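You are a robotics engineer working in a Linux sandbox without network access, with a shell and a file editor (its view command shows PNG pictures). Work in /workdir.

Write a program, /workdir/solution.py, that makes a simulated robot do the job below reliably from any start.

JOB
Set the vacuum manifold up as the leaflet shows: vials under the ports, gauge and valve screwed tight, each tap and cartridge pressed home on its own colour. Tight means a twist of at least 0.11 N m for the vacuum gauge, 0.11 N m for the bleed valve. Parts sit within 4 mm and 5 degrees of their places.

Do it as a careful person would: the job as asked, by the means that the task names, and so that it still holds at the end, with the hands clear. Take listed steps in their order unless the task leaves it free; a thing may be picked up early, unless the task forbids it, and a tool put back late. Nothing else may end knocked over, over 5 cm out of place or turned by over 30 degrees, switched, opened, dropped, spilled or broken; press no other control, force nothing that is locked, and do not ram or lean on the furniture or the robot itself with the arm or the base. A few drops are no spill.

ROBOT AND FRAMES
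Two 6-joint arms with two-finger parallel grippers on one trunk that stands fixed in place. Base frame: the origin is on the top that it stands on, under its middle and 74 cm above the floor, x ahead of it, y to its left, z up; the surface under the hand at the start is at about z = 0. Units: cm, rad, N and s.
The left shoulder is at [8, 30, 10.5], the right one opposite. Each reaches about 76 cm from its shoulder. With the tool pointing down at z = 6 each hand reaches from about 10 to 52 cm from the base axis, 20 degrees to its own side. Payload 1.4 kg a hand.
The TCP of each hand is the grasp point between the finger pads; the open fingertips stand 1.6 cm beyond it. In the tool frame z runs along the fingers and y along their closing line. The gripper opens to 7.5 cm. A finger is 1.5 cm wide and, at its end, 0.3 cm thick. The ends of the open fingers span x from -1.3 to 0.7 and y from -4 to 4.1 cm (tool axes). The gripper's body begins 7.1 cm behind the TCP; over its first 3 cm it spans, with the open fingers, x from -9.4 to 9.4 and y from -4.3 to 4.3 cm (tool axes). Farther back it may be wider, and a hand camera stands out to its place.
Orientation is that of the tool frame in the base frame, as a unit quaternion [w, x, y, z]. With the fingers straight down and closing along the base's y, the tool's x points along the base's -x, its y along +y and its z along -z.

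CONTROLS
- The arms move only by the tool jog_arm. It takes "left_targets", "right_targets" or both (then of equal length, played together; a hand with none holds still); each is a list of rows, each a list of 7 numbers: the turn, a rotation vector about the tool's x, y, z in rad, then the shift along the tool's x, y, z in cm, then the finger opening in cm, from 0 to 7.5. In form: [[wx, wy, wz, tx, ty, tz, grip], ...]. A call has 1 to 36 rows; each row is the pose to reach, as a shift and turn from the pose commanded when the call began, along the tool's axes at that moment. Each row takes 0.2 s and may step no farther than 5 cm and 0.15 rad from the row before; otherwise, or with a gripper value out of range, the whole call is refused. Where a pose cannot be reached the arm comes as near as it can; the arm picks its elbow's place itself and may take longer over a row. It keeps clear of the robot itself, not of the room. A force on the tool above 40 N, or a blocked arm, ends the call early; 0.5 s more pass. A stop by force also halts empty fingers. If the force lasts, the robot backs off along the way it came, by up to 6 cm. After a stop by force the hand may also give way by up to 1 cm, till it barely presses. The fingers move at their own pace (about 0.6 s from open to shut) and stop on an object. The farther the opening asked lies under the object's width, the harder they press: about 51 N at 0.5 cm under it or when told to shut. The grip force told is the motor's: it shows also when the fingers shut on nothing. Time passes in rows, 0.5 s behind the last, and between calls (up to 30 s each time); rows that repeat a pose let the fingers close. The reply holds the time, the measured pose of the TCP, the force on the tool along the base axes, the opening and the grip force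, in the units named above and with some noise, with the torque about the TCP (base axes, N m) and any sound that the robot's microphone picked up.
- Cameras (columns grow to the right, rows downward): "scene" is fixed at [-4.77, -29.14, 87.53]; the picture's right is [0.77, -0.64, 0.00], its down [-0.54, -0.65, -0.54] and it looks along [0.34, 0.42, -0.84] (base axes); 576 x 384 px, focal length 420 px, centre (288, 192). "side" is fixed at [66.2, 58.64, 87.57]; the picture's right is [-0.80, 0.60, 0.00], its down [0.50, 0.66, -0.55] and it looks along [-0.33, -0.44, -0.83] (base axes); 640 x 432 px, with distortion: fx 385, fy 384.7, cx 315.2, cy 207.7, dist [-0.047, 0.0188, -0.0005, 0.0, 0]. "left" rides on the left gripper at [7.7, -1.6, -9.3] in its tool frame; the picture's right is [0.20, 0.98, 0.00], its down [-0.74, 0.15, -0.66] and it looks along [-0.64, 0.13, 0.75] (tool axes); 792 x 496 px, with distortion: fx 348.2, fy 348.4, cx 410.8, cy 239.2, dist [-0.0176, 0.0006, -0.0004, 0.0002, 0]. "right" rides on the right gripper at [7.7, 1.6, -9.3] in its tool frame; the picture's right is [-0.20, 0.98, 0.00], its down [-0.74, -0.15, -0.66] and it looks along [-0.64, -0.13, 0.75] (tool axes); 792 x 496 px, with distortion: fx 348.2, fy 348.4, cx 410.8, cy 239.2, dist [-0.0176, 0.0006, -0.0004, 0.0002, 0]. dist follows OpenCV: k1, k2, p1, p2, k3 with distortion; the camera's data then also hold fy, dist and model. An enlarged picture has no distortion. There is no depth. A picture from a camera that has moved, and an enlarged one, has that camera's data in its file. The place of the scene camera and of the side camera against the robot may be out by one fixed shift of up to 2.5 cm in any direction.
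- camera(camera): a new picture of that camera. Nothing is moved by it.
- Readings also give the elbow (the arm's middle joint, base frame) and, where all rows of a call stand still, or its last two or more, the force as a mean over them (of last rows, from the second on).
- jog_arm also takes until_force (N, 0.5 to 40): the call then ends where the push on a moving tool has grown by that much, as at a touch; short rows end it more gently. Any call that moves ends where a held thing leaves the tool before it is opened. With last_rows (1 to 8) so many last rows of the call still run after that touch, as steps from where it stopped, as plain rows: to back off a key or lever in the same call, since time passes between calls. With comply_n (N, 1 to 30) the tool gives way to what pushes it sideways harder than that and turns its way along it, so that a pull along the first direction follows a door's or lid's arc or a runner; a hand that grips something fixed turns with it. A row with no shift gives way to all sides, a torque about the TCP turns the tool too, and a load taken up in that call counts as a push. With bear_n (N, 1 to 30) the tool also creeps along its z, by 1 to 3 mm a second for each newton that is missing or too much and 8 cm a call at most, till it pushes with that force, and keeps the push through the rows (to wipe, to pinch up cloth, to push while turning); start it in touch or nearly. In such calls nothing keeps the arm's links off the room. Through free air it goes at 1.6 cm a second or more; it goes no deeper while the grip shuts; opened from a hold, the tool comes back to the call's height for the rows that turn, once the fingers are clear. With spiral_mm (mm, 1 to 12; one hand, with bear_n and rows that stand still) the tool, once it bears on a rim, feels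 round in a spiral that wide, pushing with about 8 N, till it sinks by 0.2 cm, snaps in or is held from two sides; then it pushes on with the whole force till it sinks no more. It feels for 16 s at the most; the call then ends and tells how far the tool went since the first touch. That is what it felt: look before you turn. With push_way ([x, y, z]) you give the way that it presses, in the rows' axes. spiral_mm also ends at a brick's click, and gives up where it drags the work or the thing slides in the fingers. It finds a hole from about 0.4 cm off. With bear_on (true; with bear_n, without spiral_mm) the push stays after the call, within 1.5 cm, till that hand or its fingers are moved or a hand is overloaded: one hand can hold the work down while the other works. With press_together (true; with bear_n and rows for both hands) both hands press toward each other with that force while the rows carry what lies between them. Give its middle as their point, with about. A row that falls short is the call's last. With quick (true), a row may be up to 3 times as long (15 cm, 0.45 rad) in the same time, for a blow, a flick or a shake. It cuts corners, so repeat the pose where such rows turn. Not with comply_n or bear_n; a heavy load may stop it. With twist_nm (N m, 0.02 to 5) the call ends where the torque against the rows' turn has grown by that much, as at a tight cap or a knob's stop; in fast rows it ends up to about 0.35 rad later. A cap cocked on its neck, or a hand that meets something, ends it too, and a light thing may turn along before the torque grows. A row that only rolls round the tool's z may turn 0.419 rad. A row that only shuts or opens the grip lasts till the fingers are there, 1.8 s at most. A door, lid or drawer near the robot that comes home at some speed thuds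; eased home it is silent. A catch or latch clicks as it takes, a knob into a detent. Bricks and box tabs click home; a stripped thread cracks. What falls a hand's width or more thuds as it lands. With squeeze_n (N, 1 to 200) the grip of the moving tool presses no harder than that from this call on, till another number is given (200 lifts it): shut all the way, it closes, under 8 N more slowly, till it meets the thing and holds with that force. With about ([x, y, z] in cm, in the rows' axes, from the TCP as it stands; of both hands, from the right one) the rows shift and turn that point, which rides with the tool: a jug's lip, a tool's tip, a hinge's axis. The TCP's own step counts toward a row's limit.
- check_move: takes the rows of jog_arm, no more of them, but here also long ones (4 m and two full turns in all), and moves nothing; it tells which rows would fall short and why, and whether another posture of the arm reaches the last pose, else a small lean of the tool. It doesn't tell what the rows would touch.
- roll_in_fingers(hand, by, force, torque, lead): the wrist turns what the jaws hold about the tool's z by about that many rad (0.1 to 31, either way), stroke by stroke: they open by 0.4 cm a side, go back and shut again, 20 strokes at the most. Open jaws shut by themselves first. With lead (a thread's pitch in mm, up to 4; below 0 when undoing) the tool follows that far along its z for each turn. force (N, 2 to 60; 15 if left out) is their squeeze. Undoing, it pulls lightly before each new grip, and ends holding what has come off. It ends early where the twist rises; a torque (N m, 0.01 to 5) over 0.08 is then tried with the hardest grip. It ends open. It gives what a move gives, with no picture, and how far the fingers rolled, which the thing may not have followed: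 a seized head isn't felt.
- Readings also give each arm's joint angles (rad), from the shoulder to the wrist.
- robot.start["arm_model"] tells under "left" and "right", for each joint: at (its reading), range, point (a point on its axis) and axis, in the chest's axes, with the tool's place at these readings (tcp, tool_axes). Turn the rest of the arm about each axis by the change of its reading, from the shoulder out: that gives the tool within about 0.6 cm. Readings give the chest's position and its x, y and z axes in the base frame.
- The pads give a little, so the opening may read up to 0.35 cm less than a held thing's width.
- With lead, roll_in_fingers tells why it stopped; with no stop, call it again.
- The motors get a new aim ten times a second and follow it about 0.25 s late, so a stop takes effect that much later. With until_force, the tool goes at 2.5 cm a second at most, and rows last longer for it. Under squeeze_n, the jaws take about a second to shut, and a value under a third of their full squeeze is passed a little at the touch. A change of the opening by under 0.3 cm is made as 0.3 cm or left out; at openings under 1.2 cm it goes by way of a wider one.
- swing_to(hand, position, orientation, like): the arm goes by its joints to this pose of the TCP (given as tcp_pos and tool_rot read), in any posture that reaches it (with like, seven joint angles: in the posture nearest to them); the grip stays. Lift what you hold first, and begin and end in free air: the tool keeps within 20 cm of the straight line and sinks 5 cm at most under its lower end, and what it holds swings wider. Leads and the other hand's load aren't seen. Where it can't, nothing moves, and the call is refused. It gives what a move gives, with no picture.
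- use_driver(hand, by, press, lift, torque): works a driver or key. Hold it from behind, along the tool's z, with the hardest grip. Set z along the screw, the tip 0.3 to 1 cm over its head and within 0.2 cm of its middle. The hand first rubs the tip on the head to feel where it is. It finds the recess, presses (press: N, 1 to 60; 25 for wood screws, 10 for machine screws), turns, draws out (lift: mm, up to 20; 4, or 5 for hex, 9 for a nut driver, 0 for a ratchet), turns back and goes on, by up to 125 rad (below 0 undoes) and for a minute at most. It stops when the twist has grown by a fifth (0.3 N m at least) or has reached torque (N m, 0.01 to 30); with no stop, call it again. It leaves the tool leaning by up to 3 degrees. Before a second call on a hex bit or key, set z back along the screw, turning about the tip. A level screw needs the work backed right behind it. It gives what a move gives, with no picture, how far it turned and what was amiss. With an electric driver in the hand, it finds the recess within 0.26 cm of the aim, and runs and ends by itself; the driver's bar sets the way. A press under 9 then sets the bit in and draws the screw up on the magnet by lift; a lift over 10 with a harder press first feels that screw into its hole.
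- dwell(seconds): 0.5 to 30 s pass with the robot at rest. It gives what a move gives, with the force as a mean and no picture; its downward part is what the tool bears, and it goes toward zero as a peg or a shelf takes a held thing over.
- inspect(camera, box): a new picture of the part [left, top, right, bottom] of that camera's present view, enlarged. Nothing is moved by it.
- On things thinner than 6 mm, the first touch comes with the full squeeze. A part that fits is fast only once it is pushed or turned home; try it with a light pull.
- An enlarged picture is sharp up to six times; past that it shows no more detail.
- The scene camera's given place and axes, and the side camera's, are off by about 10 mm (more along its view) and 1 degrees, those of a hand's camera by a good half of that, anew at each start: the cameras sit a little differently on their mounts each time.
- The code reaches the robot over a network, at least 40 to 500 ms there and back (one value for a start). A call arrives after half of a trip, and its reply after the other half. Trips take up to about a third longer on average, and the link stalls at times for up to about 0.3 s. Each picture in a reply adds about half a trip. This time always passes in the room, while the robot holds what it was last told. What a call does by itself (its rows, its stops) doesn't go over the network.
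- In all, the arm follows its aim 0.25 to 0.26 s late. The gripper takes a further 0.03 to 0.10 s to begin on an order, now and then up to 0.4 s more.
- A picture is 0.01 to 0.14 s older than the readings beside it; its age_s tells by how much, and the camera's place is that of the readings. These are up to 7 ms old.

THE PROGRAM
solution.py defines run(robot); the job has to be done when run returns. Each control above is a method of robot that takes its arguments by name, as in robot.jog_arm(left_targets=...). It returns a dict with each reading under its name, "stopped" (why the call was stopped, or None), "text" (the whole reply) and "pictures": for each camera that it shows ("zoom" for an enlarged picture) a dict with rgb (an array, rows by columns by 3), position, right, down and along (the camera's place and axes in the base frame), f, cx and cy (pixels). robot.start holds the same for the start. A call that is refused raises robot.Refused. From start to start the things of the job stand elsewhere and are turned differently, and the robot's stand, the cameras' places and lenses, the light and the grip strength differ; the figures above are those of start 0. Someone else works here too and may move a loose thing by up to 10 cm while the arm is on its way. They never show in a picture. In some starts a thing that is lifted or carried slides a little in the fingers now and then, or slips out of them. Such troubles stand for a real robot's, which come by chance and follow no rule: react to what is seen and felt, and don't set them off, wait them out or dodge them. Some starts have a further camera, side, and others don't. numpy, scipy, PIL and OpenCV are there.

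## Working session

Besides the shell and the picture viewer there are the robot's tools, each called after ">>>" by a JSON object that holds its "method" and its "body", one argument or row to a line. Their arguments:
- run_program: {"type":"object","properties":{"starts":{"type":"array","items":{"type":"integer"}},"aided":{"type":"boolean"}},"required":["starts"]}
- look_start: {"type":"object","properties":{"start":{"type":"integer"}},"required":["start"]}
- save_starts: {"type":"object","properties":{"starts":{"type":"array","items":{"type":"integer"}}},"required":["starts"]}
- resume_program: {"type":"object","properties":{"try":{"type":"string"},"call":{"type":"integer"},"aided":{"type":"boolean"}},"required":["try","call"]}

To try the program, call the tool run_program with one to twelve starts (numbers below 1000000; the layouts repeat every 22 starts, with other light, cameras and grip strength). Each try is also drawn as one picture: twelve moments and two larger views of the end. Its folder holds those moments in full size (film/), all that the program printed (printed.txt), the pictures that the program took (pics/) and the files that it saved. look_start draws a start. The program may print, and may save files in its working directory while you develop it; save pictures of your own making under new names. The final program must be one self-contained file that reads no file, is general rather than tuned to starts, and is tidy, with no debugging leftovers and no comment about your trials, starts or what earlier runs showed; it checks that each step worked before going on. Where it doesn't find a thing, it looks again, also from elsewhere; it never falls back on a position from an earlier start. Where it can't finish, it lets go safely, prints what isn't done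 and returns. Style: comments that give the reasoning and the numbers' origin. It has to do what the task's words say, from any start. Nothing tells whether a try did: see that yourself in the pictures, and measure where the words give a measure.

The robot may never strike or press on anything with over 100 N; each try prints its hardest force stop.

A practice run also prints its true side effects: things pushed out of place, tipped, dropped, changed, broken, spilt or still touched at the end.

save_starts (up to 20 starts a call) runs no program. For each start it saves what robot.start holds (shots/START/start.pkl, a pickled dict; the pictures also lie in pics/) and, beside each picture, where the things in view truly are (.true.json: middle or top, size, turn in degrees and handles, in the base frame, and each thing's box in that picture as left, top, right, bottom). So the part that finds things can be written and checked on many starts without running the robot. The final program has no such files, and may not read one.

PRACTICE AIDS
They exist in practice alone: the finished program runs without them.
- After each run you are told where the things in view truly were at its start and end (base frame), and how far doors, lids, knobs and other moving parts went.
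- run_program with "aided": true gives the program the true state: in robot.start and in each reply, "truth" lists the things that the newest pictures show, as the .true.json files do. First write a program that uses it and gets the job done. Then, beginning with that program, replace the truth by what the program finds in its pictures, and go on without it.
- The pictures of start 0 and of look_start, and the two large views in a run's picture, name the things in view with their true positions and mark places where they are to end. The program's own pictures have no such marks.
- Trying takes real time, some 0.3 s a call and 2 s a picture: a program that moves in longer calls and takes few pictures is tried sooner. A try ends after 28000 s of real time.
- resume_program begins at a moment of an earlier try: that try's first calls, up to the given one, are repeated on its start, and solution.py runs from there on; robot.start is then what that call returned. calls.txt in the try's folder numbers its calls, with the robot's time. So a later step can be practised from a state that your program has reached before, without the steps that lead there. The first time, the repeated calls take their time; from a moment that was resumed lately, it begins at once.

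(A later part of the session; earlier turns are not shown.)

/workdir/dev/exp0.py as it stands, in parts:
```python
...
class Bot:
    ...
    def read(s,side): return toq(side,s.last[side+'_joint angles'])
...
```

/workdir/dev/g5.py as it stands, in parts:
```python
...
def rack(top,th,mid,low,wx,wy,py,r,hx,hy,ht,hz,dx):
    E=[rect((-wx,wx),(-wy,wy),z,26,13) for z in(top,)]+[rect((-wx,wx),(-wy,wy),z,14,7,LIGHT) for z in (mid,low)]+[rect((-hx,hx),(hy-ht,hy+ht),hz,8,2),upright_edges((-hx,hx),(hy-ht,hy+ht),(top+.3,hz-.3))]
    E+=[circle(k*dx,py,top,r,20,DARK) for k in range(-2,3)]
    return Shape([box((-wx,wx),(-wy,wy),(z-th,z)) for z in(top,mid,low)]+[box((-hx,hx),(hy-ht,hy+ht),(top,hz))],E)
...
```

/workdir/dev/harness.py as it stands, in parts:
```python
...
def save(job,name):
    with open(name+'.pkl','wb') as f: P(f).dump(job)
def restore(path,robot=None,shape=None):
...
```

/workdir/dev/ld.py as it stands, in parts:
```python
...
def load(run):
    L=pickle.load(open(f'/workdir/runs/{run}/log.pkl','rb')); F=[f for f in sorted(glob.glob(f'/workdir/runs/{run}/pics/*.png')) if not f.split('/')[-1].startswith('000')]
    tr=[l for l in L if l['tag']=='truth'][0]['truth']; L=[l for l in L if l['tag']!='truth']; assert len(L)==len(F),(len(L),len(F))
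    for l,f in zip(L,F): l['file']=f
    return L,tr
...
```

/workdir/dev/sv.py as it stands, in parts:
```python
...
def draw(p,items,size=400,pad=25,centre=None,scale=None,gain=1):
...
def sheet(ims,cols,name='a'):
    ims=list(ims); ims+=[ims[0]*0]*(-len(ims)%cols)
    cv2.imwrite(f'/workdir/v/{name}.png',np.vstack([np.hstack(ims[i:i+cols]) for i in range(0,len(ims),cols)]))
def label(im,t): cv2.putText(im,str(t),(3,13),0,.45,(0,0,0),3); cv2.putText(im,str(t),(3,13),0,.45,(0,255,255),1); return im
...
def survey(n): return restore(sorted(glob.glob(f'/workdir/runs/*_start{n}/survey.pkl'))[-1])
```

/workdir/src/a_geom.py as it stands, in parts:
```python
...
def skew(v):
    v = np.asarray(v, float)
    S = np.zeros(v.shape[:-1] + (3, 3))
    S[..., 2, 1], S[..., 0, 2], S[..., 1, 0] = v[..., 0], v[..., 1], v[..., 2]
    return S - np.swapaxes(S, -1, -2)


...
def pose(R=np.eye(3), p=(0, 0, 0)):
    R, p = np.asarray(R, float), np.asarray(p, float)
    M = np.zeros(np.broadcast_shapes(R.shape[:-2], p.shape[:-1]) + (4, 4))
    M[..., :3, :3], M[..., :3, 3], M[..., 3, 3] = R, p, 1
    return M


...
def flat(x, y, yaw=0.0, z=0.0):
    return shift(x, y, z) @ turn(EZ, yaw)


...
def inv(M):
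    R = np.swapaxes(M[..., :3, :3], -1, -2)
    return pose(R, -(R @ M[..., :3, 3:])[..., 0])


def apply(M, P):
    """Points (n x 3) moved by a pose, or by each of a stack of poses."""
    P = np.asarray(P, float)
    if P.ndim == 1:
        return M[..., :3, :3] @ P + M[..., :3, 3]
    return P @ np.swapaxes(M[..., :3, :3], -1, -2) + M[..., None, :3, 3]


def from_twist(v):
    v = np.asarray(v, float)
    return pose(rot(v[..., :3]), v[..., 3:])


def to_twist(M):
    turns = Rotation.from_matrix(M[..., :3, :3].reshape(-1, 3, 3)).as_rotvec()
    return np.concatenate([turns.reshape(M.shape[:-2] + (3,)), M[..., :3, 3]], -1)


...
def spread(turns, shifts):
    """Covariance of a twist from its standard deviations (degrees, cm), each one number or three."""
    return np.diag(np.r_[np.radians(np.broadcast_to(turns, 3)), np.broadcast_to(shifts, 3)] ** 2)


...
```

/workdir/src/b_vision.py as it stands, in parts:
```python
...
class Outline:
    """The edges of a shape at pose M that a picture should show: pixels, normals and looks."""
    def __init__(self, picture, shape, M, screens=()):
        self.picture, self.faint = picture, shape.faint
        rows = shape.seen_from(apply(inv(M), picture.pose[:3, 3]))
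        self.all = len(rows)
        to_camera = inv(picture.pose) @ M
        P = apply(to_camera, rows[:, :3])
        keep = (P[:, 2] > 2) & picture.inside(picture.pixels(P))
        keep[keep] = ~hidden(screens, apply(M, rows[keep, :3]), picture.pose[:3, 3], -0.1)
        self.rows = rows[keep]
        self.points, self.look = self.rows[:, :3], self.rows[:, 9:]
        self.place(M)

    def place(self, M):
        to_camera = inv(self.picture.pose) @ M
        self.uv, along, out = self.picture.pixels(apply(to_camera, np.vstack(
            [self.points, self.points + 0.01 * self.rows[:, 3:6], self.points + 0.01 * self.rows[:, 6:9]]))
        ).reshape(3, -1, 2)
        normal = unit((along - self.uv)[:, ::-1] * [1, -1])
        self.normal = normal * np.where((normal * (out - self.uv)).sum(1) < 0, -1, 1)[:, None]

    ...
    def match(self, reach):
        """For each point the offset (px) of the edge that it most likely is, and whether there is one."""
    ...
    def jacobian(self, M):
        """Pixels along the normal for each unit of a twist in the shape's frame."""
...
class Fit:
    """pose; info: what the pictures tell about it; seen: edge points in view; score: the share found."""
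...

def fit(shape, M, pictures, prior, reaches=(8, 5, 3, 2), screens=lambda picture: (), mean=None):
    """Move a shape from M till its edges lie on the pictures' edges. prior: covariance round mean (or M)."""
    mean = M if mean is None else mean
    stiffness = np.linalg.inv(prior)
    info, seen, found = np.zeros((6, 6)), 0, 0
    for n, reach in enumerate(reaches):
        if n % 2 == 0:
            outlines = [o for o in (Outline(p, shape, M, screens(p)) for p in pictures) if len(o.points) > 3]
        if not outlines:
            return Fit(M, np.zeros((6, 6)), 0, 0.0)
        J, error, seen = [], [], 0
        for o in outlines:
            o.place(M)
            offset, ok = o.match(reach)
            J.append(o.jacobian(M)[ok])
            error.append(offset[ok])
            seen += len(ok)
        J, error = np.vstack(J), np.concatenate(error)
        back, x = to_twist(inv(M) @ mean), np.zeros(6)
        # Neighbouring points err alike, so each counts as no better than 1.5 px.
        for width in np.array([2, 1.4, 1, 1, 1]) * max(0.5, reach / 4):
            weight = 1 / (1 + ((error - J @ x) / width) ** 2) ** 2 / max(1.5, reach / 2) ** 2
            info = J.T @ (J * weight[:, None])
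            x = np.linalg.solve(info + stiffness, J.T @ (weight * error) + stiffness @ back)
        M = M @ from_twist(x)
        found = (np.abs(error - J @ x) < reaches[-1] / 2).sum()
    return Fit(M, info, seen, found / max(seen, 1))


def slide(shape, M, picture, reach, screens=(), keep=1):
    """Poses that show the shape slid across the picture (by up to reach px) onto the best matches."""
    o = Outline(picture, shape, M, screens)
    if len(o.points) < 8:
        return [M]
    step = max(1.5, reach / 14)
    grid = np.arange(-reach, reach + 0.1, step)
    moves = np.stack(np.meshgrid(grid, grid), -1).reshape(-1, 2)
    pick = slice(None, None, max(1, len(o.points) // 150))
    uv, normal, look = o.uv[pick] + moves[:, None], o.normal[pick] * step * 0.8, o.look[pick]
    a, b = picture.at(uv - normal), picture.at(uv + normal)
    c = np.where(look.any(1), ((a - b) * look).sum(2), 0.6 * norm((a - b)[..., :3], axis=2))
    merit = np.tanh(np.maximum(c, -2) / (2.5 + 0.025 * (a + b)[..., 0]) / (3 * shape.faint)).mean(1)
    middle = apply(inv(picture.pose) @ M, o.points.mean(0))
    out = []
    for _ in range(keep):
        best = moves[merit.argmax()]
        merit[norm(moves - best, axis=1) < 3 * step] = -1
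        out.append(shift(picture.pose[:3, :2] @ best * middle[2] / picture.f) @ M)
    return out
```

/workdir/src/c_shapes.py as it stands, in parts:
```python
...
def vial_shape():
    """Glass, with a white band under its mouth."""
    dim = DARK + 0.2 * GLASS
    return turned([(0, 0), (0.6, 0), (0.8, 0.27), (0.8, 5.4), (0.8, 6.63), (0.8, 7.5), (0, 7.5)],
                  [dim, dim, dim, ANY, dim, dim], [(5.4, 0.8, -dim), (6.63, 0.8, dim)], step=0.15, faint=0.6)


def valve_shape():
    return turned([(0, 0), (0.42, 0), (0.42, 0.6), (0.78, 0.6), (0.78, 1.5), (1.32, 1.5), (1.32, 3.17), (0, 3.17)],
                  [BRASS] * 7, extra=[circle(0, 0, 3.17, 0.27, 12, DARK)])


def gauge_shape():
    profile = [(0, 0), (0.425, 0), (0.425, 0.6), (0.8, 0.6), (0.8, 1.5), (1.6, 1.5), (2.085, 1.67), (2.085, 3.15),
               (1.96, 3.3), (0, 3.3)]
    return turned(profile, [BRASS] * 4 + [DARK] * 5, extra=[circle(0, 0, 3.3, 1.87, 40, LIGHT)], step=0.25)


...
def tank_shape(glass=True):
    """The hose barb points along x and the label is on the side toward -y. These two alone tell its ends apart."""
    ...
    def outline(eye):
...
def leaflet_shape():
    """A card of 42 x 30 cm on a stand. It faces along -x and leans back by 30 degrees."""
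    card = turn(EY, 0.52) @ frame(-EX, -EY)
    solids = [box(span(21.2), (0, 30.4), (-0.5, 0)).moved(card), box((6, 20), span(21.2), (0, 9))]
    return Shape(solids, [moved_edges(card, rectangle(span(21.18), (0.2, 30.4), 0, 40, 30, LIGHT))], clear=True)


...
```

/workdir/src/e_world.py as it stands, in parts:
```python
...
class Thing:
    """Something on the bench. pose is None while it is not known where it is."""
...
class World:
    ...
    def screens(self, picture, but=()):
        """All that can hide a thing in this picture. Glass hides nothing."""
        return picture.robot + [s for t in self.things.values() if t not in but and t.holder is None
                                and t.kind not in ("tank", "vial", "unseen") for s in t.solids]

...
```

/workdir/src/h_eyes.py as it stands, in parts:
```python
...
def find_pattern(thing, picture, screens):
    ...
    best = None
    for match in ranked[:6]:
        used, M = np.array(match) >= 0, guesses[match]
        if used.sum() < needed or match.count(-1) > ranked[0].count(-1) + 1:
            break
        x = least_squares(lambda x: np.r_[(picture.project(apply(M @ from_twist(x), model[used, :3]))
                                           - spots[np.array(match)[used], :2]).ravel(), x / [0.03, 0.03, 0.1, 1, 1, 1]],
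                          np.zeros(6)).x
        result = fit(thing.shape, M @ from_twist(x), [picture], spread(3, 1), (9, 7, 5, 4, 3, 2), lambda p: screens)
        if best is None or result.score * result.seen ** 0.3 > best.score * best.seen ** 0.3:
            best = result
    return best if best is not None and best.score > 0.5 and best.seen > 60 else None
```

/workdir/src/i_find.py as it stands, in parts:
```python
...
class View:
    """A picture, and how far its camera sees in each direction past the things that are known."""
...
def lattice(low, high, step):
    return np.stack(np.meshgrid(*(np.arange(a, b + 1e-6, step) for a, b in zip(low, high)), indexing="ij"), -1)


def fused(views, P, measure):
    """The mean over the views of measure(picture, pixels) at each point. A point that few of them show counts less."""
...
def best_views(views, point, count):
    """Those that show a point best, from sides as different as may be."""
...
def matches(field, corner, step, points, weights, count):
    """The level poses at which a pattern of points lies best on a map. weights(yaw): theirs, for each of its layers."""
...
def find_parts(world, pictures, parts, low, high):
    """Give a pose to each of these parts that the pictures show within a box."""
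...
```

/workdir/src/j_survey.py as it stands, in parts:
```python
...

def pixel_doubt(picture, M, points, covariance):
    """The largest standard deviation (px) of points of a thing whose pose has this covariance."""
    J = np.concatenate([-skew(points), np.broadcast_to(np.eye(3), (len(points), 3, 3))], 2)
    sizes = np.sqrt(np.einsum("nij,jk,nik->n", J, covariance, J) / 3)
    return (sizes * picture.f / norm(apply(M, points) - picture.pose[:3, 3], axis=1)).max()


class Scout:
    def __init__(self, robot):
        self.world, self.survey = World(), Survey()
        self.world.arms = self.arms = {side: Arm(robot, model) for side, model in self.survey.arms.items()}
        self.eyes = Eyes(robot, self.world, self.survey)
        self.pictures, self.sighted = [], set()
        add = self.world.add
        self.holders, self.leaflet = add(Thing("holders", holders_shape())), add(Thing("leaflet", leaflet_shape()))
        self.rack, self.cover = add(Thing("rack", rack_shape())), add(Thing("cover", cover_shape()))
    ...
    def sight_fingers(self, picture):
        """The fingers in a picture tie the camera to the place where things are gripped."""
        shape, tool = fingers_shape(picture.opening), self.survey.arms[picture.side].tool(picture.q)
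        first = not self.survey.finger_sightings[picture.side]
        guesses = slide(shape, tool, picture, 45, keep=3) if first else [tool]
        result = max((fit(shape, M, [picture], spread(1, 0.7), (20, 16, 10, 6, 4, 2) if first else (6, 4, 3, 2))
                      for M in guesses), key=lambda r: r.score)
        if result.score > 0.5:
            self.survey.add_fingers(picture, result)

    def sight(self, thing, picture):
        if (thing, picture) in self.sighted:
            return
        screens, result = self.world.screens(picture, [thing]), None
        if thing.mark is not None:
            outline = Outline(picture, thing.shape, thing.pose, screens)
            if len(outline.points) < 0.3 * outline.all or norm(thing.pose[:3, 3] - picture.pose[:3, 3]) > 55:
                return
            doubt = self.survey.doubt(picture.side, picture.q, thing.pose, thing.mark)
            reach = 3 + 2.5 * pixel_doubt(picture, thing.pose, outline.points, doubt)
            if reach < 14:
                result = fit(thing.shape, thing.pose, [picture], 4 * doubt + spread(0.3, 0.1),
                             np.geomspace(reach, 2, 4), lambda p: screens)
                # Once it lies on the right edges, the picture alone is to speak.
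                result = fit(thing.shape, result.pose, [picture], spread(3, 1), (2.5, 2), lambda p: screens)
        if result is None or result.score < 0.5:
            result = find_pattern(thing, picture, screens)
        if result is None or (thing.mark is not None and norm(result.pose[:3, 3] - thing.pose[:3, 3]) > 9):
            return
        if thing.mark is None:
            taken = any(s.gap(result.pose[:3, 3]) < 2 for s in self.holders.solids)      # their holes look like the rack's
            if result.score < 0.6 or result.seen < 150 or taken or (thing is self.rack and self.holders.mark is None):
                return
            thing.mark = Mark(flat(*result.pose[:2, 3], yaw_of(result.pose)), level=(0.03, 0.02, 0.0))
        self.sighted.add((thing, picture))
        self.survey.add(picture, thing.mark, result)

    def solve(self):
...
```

View /workdir/v/a.png

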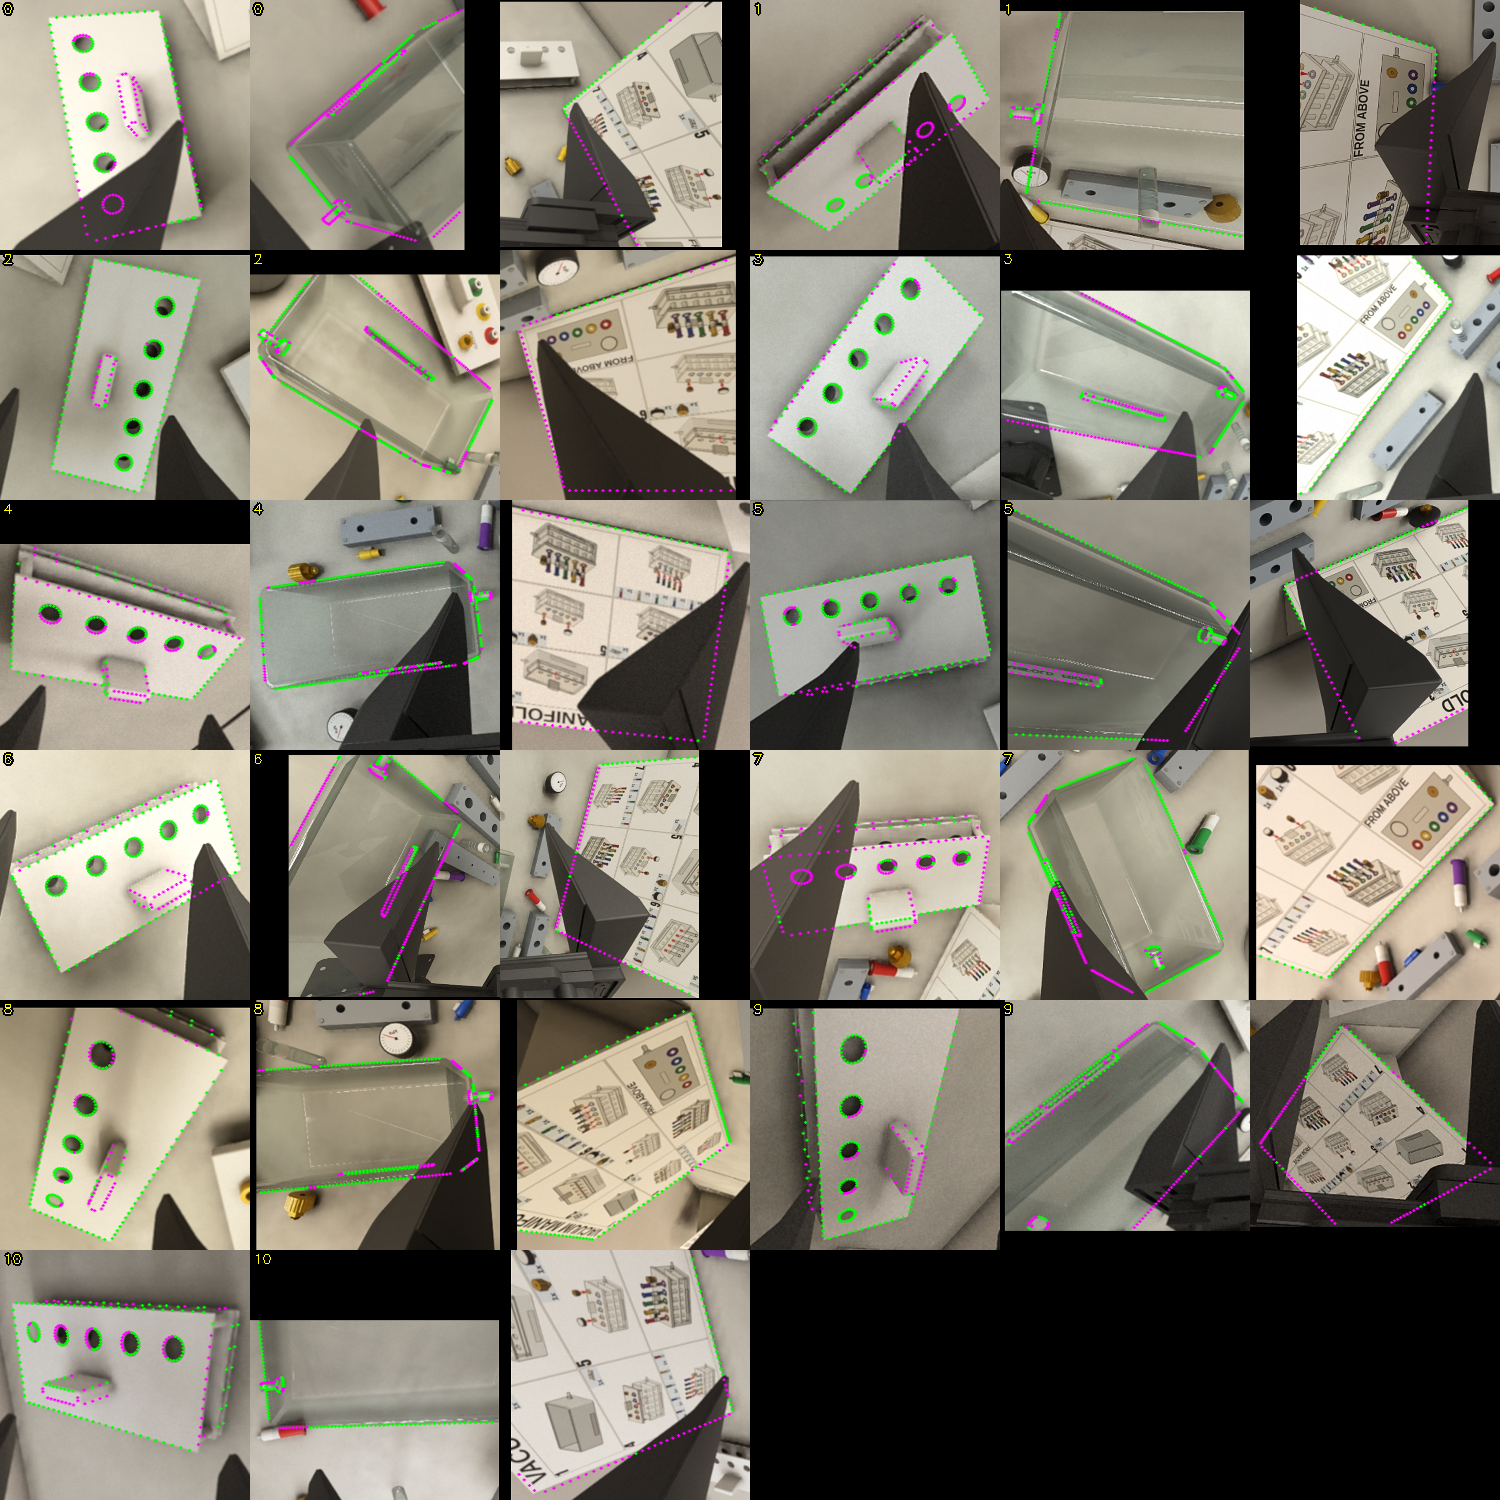

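```bash
cd /workdir/dev; python -c "
import json;d=json.load(open('/workdir/shots/3/pics/000_scene.true.json'));print(str(d)[:700])"
cat > f3.py <<'E'
from sv import *
from i_find import *
def prepared(n):
    f=f'/tmp/prep{n}.pkl'
    if os.path.exists(f): return restore(f)
    S=survey(n); W=S.world; S.rack.pose=None; y0=S.holders.pose[1,3]; lo,hi=np.array([5,y0-35]),np.array([70,y0+85])
    V=[View(p,W.screens(p)) for p in S.pictures]; S.tank=W.add(Thing('tank',tank_shape()))
    for t,g in((S.rack,rack_guesses),(S.tank,tank_guesses)):
        M=g(V,lo,hi)[0]; t.pose=fit(t.shape,M,[v.picture for v in best_views(V,M[:3,3]+[0,0,4],8)],spread([.05,.05,3],[.7,.7,.02]),(10,7,5,3,2,2),lambda p:W.screens(p)).pose
    S.leaflet.pose=max(((fit(leaflet_shape(),S.holders.pose@flat(x,y,a),[v.picture for v in best_views(V,S.holders.pose[:3,3]+[22,24,10],8)],spread([.3,.3,3],[2,2,.05]),(16,12,8,5,3,2),lambda p:W.screens(p))) for x in(15.5,18.5) for y in(22,24.5,27) for a in(-.04,.04)),key=lambda r:r.score).pose
    save(S,f[:-4]); return S
def parts(W):
    out=[Thing(f'vial {k+1}',vial_shape(),'vial') for k in range(5)]+[Thing('gauge',gauge_shape()),Thing('valve',valve_shape())]
    out+=[Thing(f'{c} {k}',f(v),k,c) for k,f in(('tap',tap_shape),('cartridge',cartridge_shape)) for c,v in COLOURS.items()]
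    return [W.add(t) for t in out]
if __name__=='__main__':
  ims=[]
  for n in map(int,sys.argv[1:]):
    S=prepared(n); W=S.world; W.log=[]; y0=S.holders.pose[1,3]; T=parts(W); t=time.time()
    find_parts(W,S.pictures,T,[5,y0-35,.6],[70,y0+65,7]); print(n,round(time.time()-t,1),'missing',[t.name for t in T if t.pose is None],'min',min(t.score for t in T if t.pose is not None).round(2))
    used={id(t.pose) for t in T}; print('   rest',[(l[0],float(l[1]),l[3].round().tolist()) for l in W.log if l[1]>.3 and not any(t.pose is not None and t.name[:4]==l[0][:4] and abs(t.score-l[1])<.006 for t in T)])
    V=[View(p,W.screens(p,T)) for p in S.pictures]
    for t in T:
        if t.pose is None: ims.append(np.zeros((90,90,3),np.uint8)); continue
        im=draw(best_views(V,apply(t.pose,[0,0,2]),1)[0].picture,[(t.shape,t.pose)],180,12); ims.append(label(cv2.resize(im,(90,90),interpolation=cv2.INTER_AREA),f'{t.score:.2f} {np.degrees(np.arcsin(t.pose[2,2])):.0f}'))
    save(S,f'/tmp/found{n}')
  sheet(ims,17)
E
rm -f ../v/*.png; python f3.py 0 1 2 3 4 5 6 7 8 9 10
```

```text
{'time_s': 0.0, 'things': [{'name': 'manifold tank', 'centre': [22.2, -13.1, 5.0], 'size': [25.1, 11.5, 10.0], 'yaw': -14.0, 'tilt': 0, 'foot_top_z': [0.0, 10.0], 'box': [267, 230, 342, 280]}, {'name': 'manifold tube rack', 'centre': [51.5, 14.1, 4.4], 'size': [20.7, 9.7, 8.8], 'yaw': -154.0, 'tilt': 0, 'foot_top_z': [0.0, 8.8], 'box': [183, 315, 229, 370]}, {'name': 'manifold cover', 'centre': [20.8, 13.0, 3.1], 'size': [22.5, 11.5, 6.2], 'yaw': -110.0, 'tilt': 0, 'foot_top_z': [0.0, 6.2], 'box': [295, 290, 337, 360]}, {'name': 'collection vial', 'centre': [43.8, -10.0, 3.8], 'size': [1.6, 1.6, 7.5], 'yaw': -64.0, 'tilt': 0, 'foot_top_z': [0.0, 7.5], 'box': [239, 261, 245, 278]}, {'name': '
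0 14.3 missing ['vial 5', 'gauge', 'valve', 'yellow cartridge', 'blue cartridge'] min 0.54
   rest [('vial 1', 0.61, [36.0, -22.0, 4.0]), ('red tap', 0.54, [60.0, 8.0, 4.0]), ('green tap', 0.45, [56.0, -9.0, 1.0]), ('blue tap', 0.43, [60.0, 3.0, 4.0]), ('purple tap', 0.39, [50.0, 10.0, 1.0]), ('blue cartridge', 0.38, [9.0, -0.0, 1.0]), ('vial 1', 0.36, [63.0, -12.0, 1.0]), ('blue tap', 0.35, [9.0, -0.0, 1.0]), ('yellow tap', 0.34, [29.0, 46.0, 3.0]), ('yellow cartridge', 0.34, [35.0, -1.0, 1.0]), ('valve', 0.33, [44.0, 31.0, 1.0])]
1 13.8 missing ['gauge', 'red cartridge', 'yellow cartridge', 'blue cartridge', 'purple cartridge'] min 0.47
   rest [('vial 1', 0.69, [24.0, -7.0, 4.0]), ('vial 1', 0.57, [20.0, 28.0, 4.0]), ('vial 1', 0.52, [12.0, 10.0, 4.0]), ('blue tap', 0.47, [55.0, 6.0, 1.0]), ('valve', 0.47, [27.0, 45.0, 3.0]), ('vial 1', 0.46, [41.0, 21.0, 3.0]), ('red cartridge', 0.44, [36.0, -12.0, 1.0]), ('yellow tap', 0.43, [55.0, 13.0, 1.0]), ('red tap', 0.38, [31.0, 42.0, 3.0]), ('green tap', 0.37, [23.0, -2.0, 1.0]), ('blue cartridge', 0.37, [55.0, 6.0, 1.0]), ('yellow tap', 0.37, [59.0, 23.0, 7.0]), ('purple tap', 0.36, [34.0, -8.0, 1.0]), ('vial 1', 0.34, [36.0, -4.0, 5.0])]
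2 15.2 missing ['vial 5', 'gauge', 'red cartridge'] min 0.46
   rest [('yellow tap', 0.86, [57.0, -22.0, 3.0]), ('valve', 0.73, [28.0, 14.0, 2.0]), ('vial 1', 0.66, [61.0, -43.0, 4.0]), ('vial 1', 0.45, [39.0, -6.0, 4.0]), ('vial 1', 0.42, [40.0, -49.0, 5.0]), ('red tap', 0.41, [52.0, -40.0, 1.0]), ('red cartridge', 0.39, [18.0, -30.0, 1.0]), ('vial 1', 0.38, [41.0, -49.0, 6.0]), ('vial 1', 0.36, [31.0, -56.0, 2.0]), ('vial 1', 0.36, [59.0, -10.0, 7.0]), ('green tap', 0.34, [18.0, -34.0, 1.0]), ('red tap', 0.33, [18.0, -31.0, 1.0])]
3 14.5 missing ['gauge', 'green tap', 'blue tap', 'blue cartridge', 'purple cartridge'] min 0.52
   rest [('vial 1', 0.57, [44.0, -10.0, 4.0]), ('vial 1', 0.56, [46.0, -65.0, 3.0]), ('vial 1', 0.54, [49.0, -38.0, 4.0]), ('vial 1', 0.5, [39.0, -21.0, 4.0]), ('vial 1', 0.45, [59.0, -31.0, 5.0]), ('blue cartridge', 0.44, [37.0, -67.0, 1.0]), ('yellow tap', 0.4, [20.0, 17.0, 3.0]), ('valve', 0.4, [19.0, 18.0, 3.0]), ('red tap', 0.38, [55.0, -54.0, 1.0]), ('valve', 0.35, [19.0, 18.0, 3.0]), ('purple cartridge', 0.33, [24.0, -37.0, 1.0]), ('blue tap', 0.33, [19.0, -59.0, 1.0])]
4 15.0 missing ['vial 4', 'vial 5', 'gauge', 'red cartridge', 'yellow cartridge', 'green cartridge', 'purple cartridge'] min 0.51
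   rest [('yellow tap', 0.63, [61.0, 10.0, 3.0]), ('red tap', 0.58, [61.0, 12.0, 3.0]), ('vial 1', 0.58, [42.0, 10.0, 4.0]), ('vial 1', 0.49, [18.0, -7.0, 6.0]), ('red cartridge', 0.43, [37.0, 2.0, 1.0]), ('purple tap', 0.43, [43.0, 5.0, 1.0]), ('yellow cartridge', 0.4, [36.0, -28.0, 1.0]), ('vial 1', 0.36, [61.0, 20.0, 6.0]), ('red tap', 0.36, [36.0, 2.0, 1.0]), ('vial 1', 0.34, [13.0, 10.0, 1.0]), ('vial 1', 0.34, [21.0, -11.0, 7.0]), ('vial 1', 0.33, [30.0, 10.0, 1.0])]
5 16.7 missing ['vial 4', 'vial 5', 'yellow cartridge', 'green cartridge'] min 0.47
   rest [('vial 1', 0.71, [25.0, -18.0, 4.0]), ('red tap', 0.66, [58.0, 1.0, 4.0]), ('green tap', 0.48, [53.0, -26.0, 1.0]), ('vial 1', 0.45, [15.0, -12.0, 7.0]), ('vial 1', 0.41, [58.0, 1.0, 7.0]), ('yellow tap', 0.38, [51.0, 16.0, 2.0]), ('red tap', 0.38, [49.0, 8.0, 1.0]), ('vial 1', 0.34, [15.0, -11.0, 3.0]), ('yellow cartridge', 0.33, [42.0, -4.0, 1.0]), ('green cartridge', 0.33, [53.0, -27.0, 1.0])]
6 16.8 missing ['gauge', 'yellow tap', 'green cartridge'] min 0.47
   rest [('red tap', 0.49, [57.0, -18.0, 4.0]), ('vial 1', 0.42, [56.0, -7.0, 5.0]), ('green tap', 0.4, [48.0, -57.0, 1.0]), ('vial 1', 0.39, [34.0, -33.0, 4.0]), ('vial 1', 0.39, [32.0, -7.0, 6.0]), ('vial 1', 0.38, [57.0, -9.0, 6.0]), ('yellow tap', 0.33, [16.0, -36.0, 1.0]), ('valve', 0.31, [46.0, -40.0, 1.0]), ('blue tap', 0.31, [38.0, -54.0, 1.0])]
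7 15.9 missing ['vial 5', 'gauge', 'purple cartridge'] min 0.45
   rest [('vial 1', 0.71, [14.0, -21.0, 4.0]), ('vial 1', 0.67, [51.0, -31.0, 4.0]), ('vial 1', 0.51, [61.0, 10.0, 6.0]), ('purple tap', 0.5, [54.0, -2.0, 1.0]), ('vial 1', 0.44, [35.0, -18.0, 4.0]), ('vial 1', 0.43, [58.0, -17.0, 2.0]), ('red tap', 0.43, [50.0, 17.0, 1.0]), ('vial 1', 0.41, [31.0, -34.0, 6.0]), ('vial 1', 0.36, [59.0, -5.0, 4.0]), ('purple cartridge', 0.36, [53.0, -2.0, 1.0])]
8 15.9 missing ['gauge', 'yellow tap', 'red cartridge', 'purple cartridge'] min 0.45
   rest [('vial 1', 0.65, [57.0, -23.0, 4.0]), ('yellow tap', 0.42, [26.0, 0.0, 0.0]), ('yellow tap', 0.42, [20.0, 51.0, 3.0]), ('vial 1', 0.41, [19.0, -18.0, 5.0]), ('red tap', 0.41, [59.0, 10.0, 4.0]), ('green tap', 0.39, [44.0, -25.0, 1.0]), ('red tap', 0.38, [50.0, 30.0, 1.0]), ('purple cartridge', 0.37, [35.0, -15.0, 1.0]), ('vial 1', 0.37, [43.0, -9.0, 5.0]), ('vial 1', 0.37, [43.0, -10.0, 5.0]), ('valve', 0.36, [55.0, -12.0, 1.0]), ('vial 1', 0.34, [59.0, 18.0, 6.0]), ('red cartridge', 0.33, [58.0, 10.0, 4.0]), ('red cartridge', 0.33, [51.0, 30.0, 1.0]), ('green tap', 0.32, [21.0, 48.0, 3.0])]
9 16.6 missing ['gauge', 'green cartridge'] min 0.5
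   rest [('vial 1', 0.66, [14.0, -10.0, 4.0]), ('blue tap', 0.41, [43.0, 18.0, 1.0]), ('purple tap', 0.41, [52.0, 10.0, 1.0]), ('red tap', 0.4, [60.0, 5.0, 4.0]), ('red tap', 0.4, [34.0, 36.0, 3.0]), ('vial 1', 0.39, [34.0, -33.0, 5.0]), ('vial 1', 0.38, [33.0, -10.0, 4.0]), ('green tap', 0.37, [21.0, -17.0, 1.0]), ('vial 1', 0.37, [58.0, -20.0, 2.0]), ('vial 1', 0.36, [34.0, -9.0, 5.0]), ('vial 1', 0.34, [27.0, 25.0, 4.0])]
10 17.1 missing ['gauge', 'red cartridge', 'green cartridge', 'purple cartridge'] min 0.49
   rest [('valve', 0.73, [31.0, 53.0, 2.0]), ('vial 1', 0.47, [37.0, -21.0, 6.0]), ('purple tap', 0.46, [53.0, 11.0, 1.0]), ('vial 1', 0.43, [55.0, -10.0, 5.0]), ('vial 1', 0.42, [61.0, 16.0, 6.0]), ('green tap', 0.42, [27.0, 55.0, 3.0]), ('green tap', 0.4, [27.0, -1.0, 1.0]), ('yellow tap', 0.37, [32.0, 39.0, 1.0]), ('purple cartridge', 0.37, [53.0, 10.0, 1.0]), ('red cartridge', 0.37, [35.0, 26.0, 1.0]), ('red tap', 0.36, [34.0, 50.0, 3.0]), ('green cartridge', 0.33, [27.0, -1.0, 1.0]), ('yellow tap', 0.33, [59.0, -22.0, 1.0])]
```

View /workdir/v/a.png

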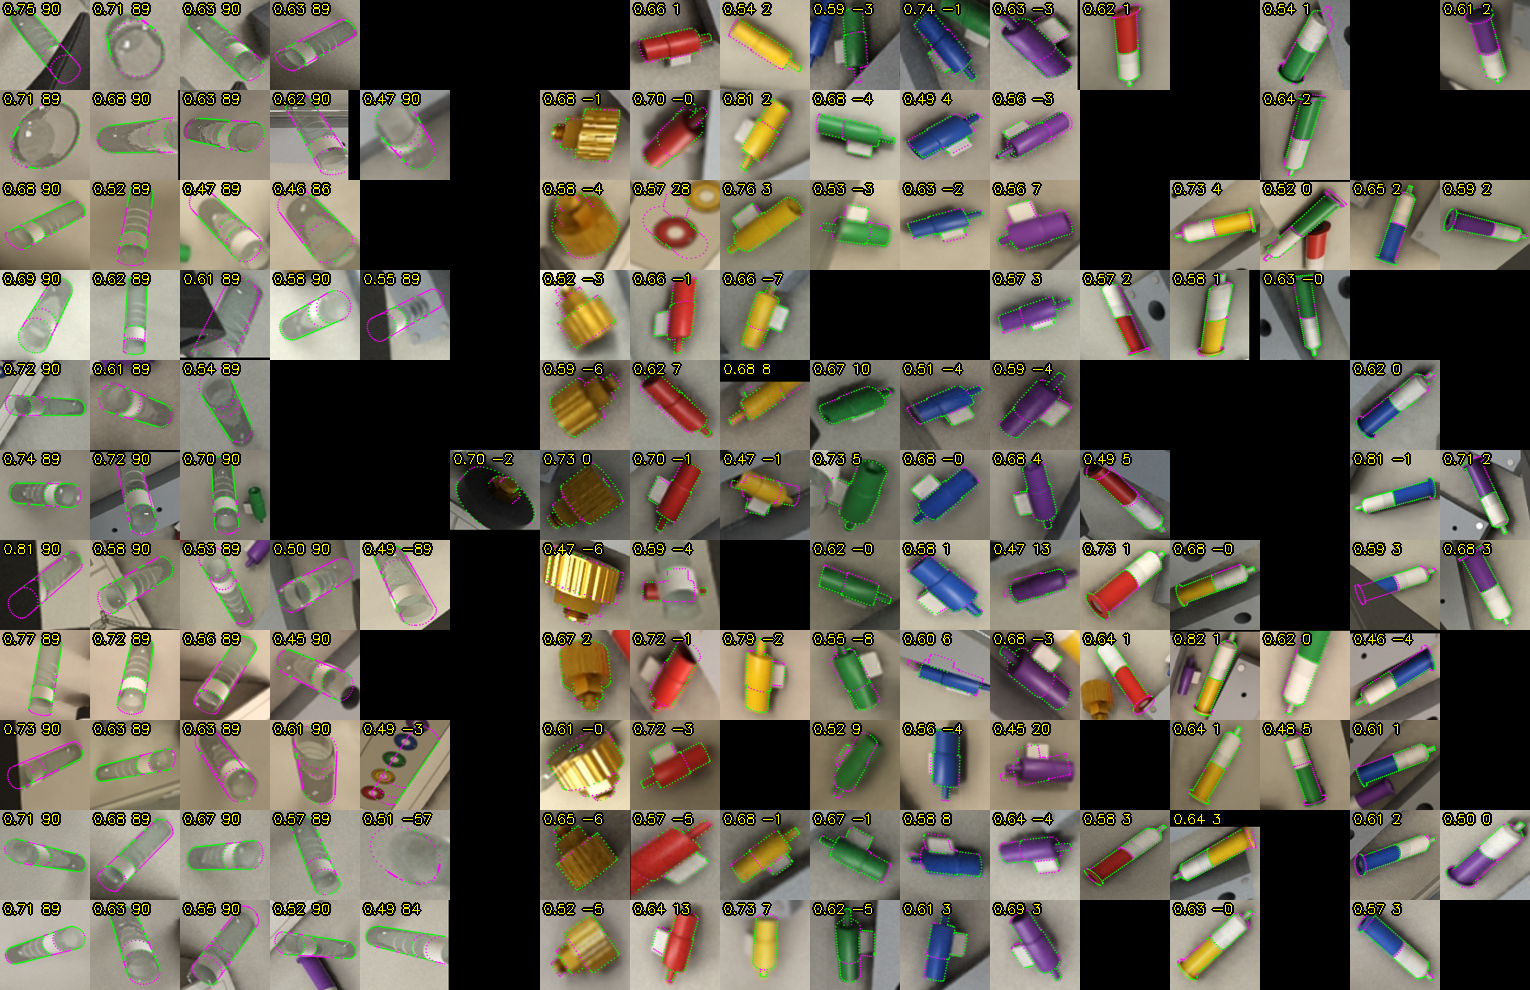

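```bash
cd /workdir; python - <<'E'
s=open('src/b_vision.py').read()
a=s.index("def fit("); b=s.index("def slide(")
s=s[:a]+'''def fit(shape, M, pictures, prior, reaches, screens=lambda picture: (), mean=None):
    """Move a shape from M till its edges lie on the pictures' edges. prior: covariance round mean (or M).
    reaches: how far (cm, but 2 px at least) an edge is sought in each round."""
    mean = M if mean is None else mean
    stiffness = np.linalg.inv(prior)
    for n, reach in enumerate(reaches):
        if n % 2 == 0:
            outlines = [o for o in (Outline(p, shape, M, screens(p)) for p in pictures) if len(o.points) > 3]
        if not outlines:
            return Fit(M, np.zeros((6, 6)), 0, 0.0)
        rows, seen = [], 0
        for o in outlines:
            o.place(M)
            pixels = np.clip(reach * o.scale, 2, 60)
            offset, ok = o.match(pixels)
            rows.append(np.c_[o.jacobian(M), offset, np.full(len(ok), pixels)][ok])
            seen += len(ok)
        rows = np.vstack(rows)
        J, error, pixels = rows[:, :6], rows[:, 6], rows[:, 7]
        back, x = to_twist(inv(M) @ mean), np.zeros(6)
        # Neighbouring points err alike, so each counts as no better than 1.5 px.
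        for width in (0.5, 0.35, 0.25, 0.25, 0.25):
            weight = 1 / (1 + ((error - J @ x) / (width * pixels)) ** 2) ** 2 / np.maximum(1.5, pixels / 2) ** 2
            info = J.T @ (J * weight[:, None])
            x = np.linalg.solve(info + stiffness, J.T @ (weight * error) + stiffness @ back)
        M = M @ from_twist(x)
    return Fit(M, info, seen, (np.abs(error - J @ x) < pixels / 2).sum() / seen)


def narrowing(first, last):
    """Reaches for a fit, each two thirds of the one before."""
    return np.geomspace(max(first, last), last, 2 + int(np.log(max(first / last, 1)) / 0.4))


'''+s[b:]
s=s.replace('''        self.points, self.look = self.rows[:, :3], self.rows[:, 9:]
''','''        self.points, self.look = self.rows[:, :3], self.rows[:, 9:]
        self.scale = picture.f / P[keep, 2].mean() if keep.any() else 1         # px for a cm
''')
s=s.replace('''    """Poses that show the shape slid across the picture (by up to reach px) onto the best matches."""''','''    """Poses that show the shape slid across the picture (by up to reach cm) onto the best matches."""''')
s=s.replace('''    step = max(1.5, reach / 14)
''','''    reach *= o.scale
    step = max(1.5, reach / 14)
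''')
s=s.replace('''    middle = apply(inv(picture.pose) @ M, o.points.mean(0))\n''','').replace("@ best * middle[2] / picture.f)","@ best / o.scale)")
open('src/b_vision.py','w').write(s)
s=open('src/h_eyes.py').read()
s=s.replace("spread(3, 1), (9, 7, 5, 4, 3, 2), lambda","spread(3, 1), narrowing(0.8, 0.1), lambda")
open('src/h_eyes.py','w').write(s)
s=open('src/j_survey.py').read()
s=s.replace("slide(shape, tool, picture, 45, keep=3)","slide(shape, tool, picture, 1.5, keep=3)").replace("(20, 16, 10, 6, 4, 2) if first else (6, 4, 3, 2))","narrowing(0.6 if first else 0.2, 0.06))")
a=s.index("def pixel_doubt"); b=s.index("class Scout")
s=s[:a]+'''def point_doubt(points, covariance):
    """The largest standard deviation (cm) of points of a thing whose pose has this covariance."""
    J = np.concatenate([-skew(points), np.broadcast_to(np.eye(3), (len(points), 3, 3))], 2)
    return np.sqrt(np.einsum("nij,jk,nik->n", J, covariance, J).max() / 3)


'''+s[b:]
s=s.replace("reach = 3 + 2.5 * pixel_doubt(picture, thing.pose, outline.points, doubt)","reach = 0.25 + 2.5 * point_doubt(outline.points, doubt)").replace("if reach < 14:","if reach < 1.3:").replace("np.geomspace(reach, 2, 4)","narrowing(reach, 0.12)").replace("(2.5, 2), lambda","(0.15, 0.1), lambda")
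open('src/j_survey.py','w').write(s)
E
cd dev; rm -f ../v/*.png; python - <<'E'
from f3 import *
ims=[]
for n in (0,1,2,3,4,7,8,10):
    S=prepared(n); W=S.world; y0=S.holders.pose[1,3]
    V=[View(p,W.screens(p)) for p in S.pictures]; P=lattice([5,y0-35,.6],[70,y0+65,7],.7); C=fused(V,P,paint_at)
    for k in(6,7):
        f=ndimage.gaussian_filter(C[...,k],[.6,.6,.6 if k==6 else 1.5]); ims.append(label(cv2.cvtColor(cv2.resize(np.clip(f.max(2)[::-1,::-1]*350,0,255).astype(np.uint8),None,fx=2.6,fy=2.6),cv2.COLOR_GRAY2BGR),n))
sheet(ims,4)
E
```

```text
(no output)
```

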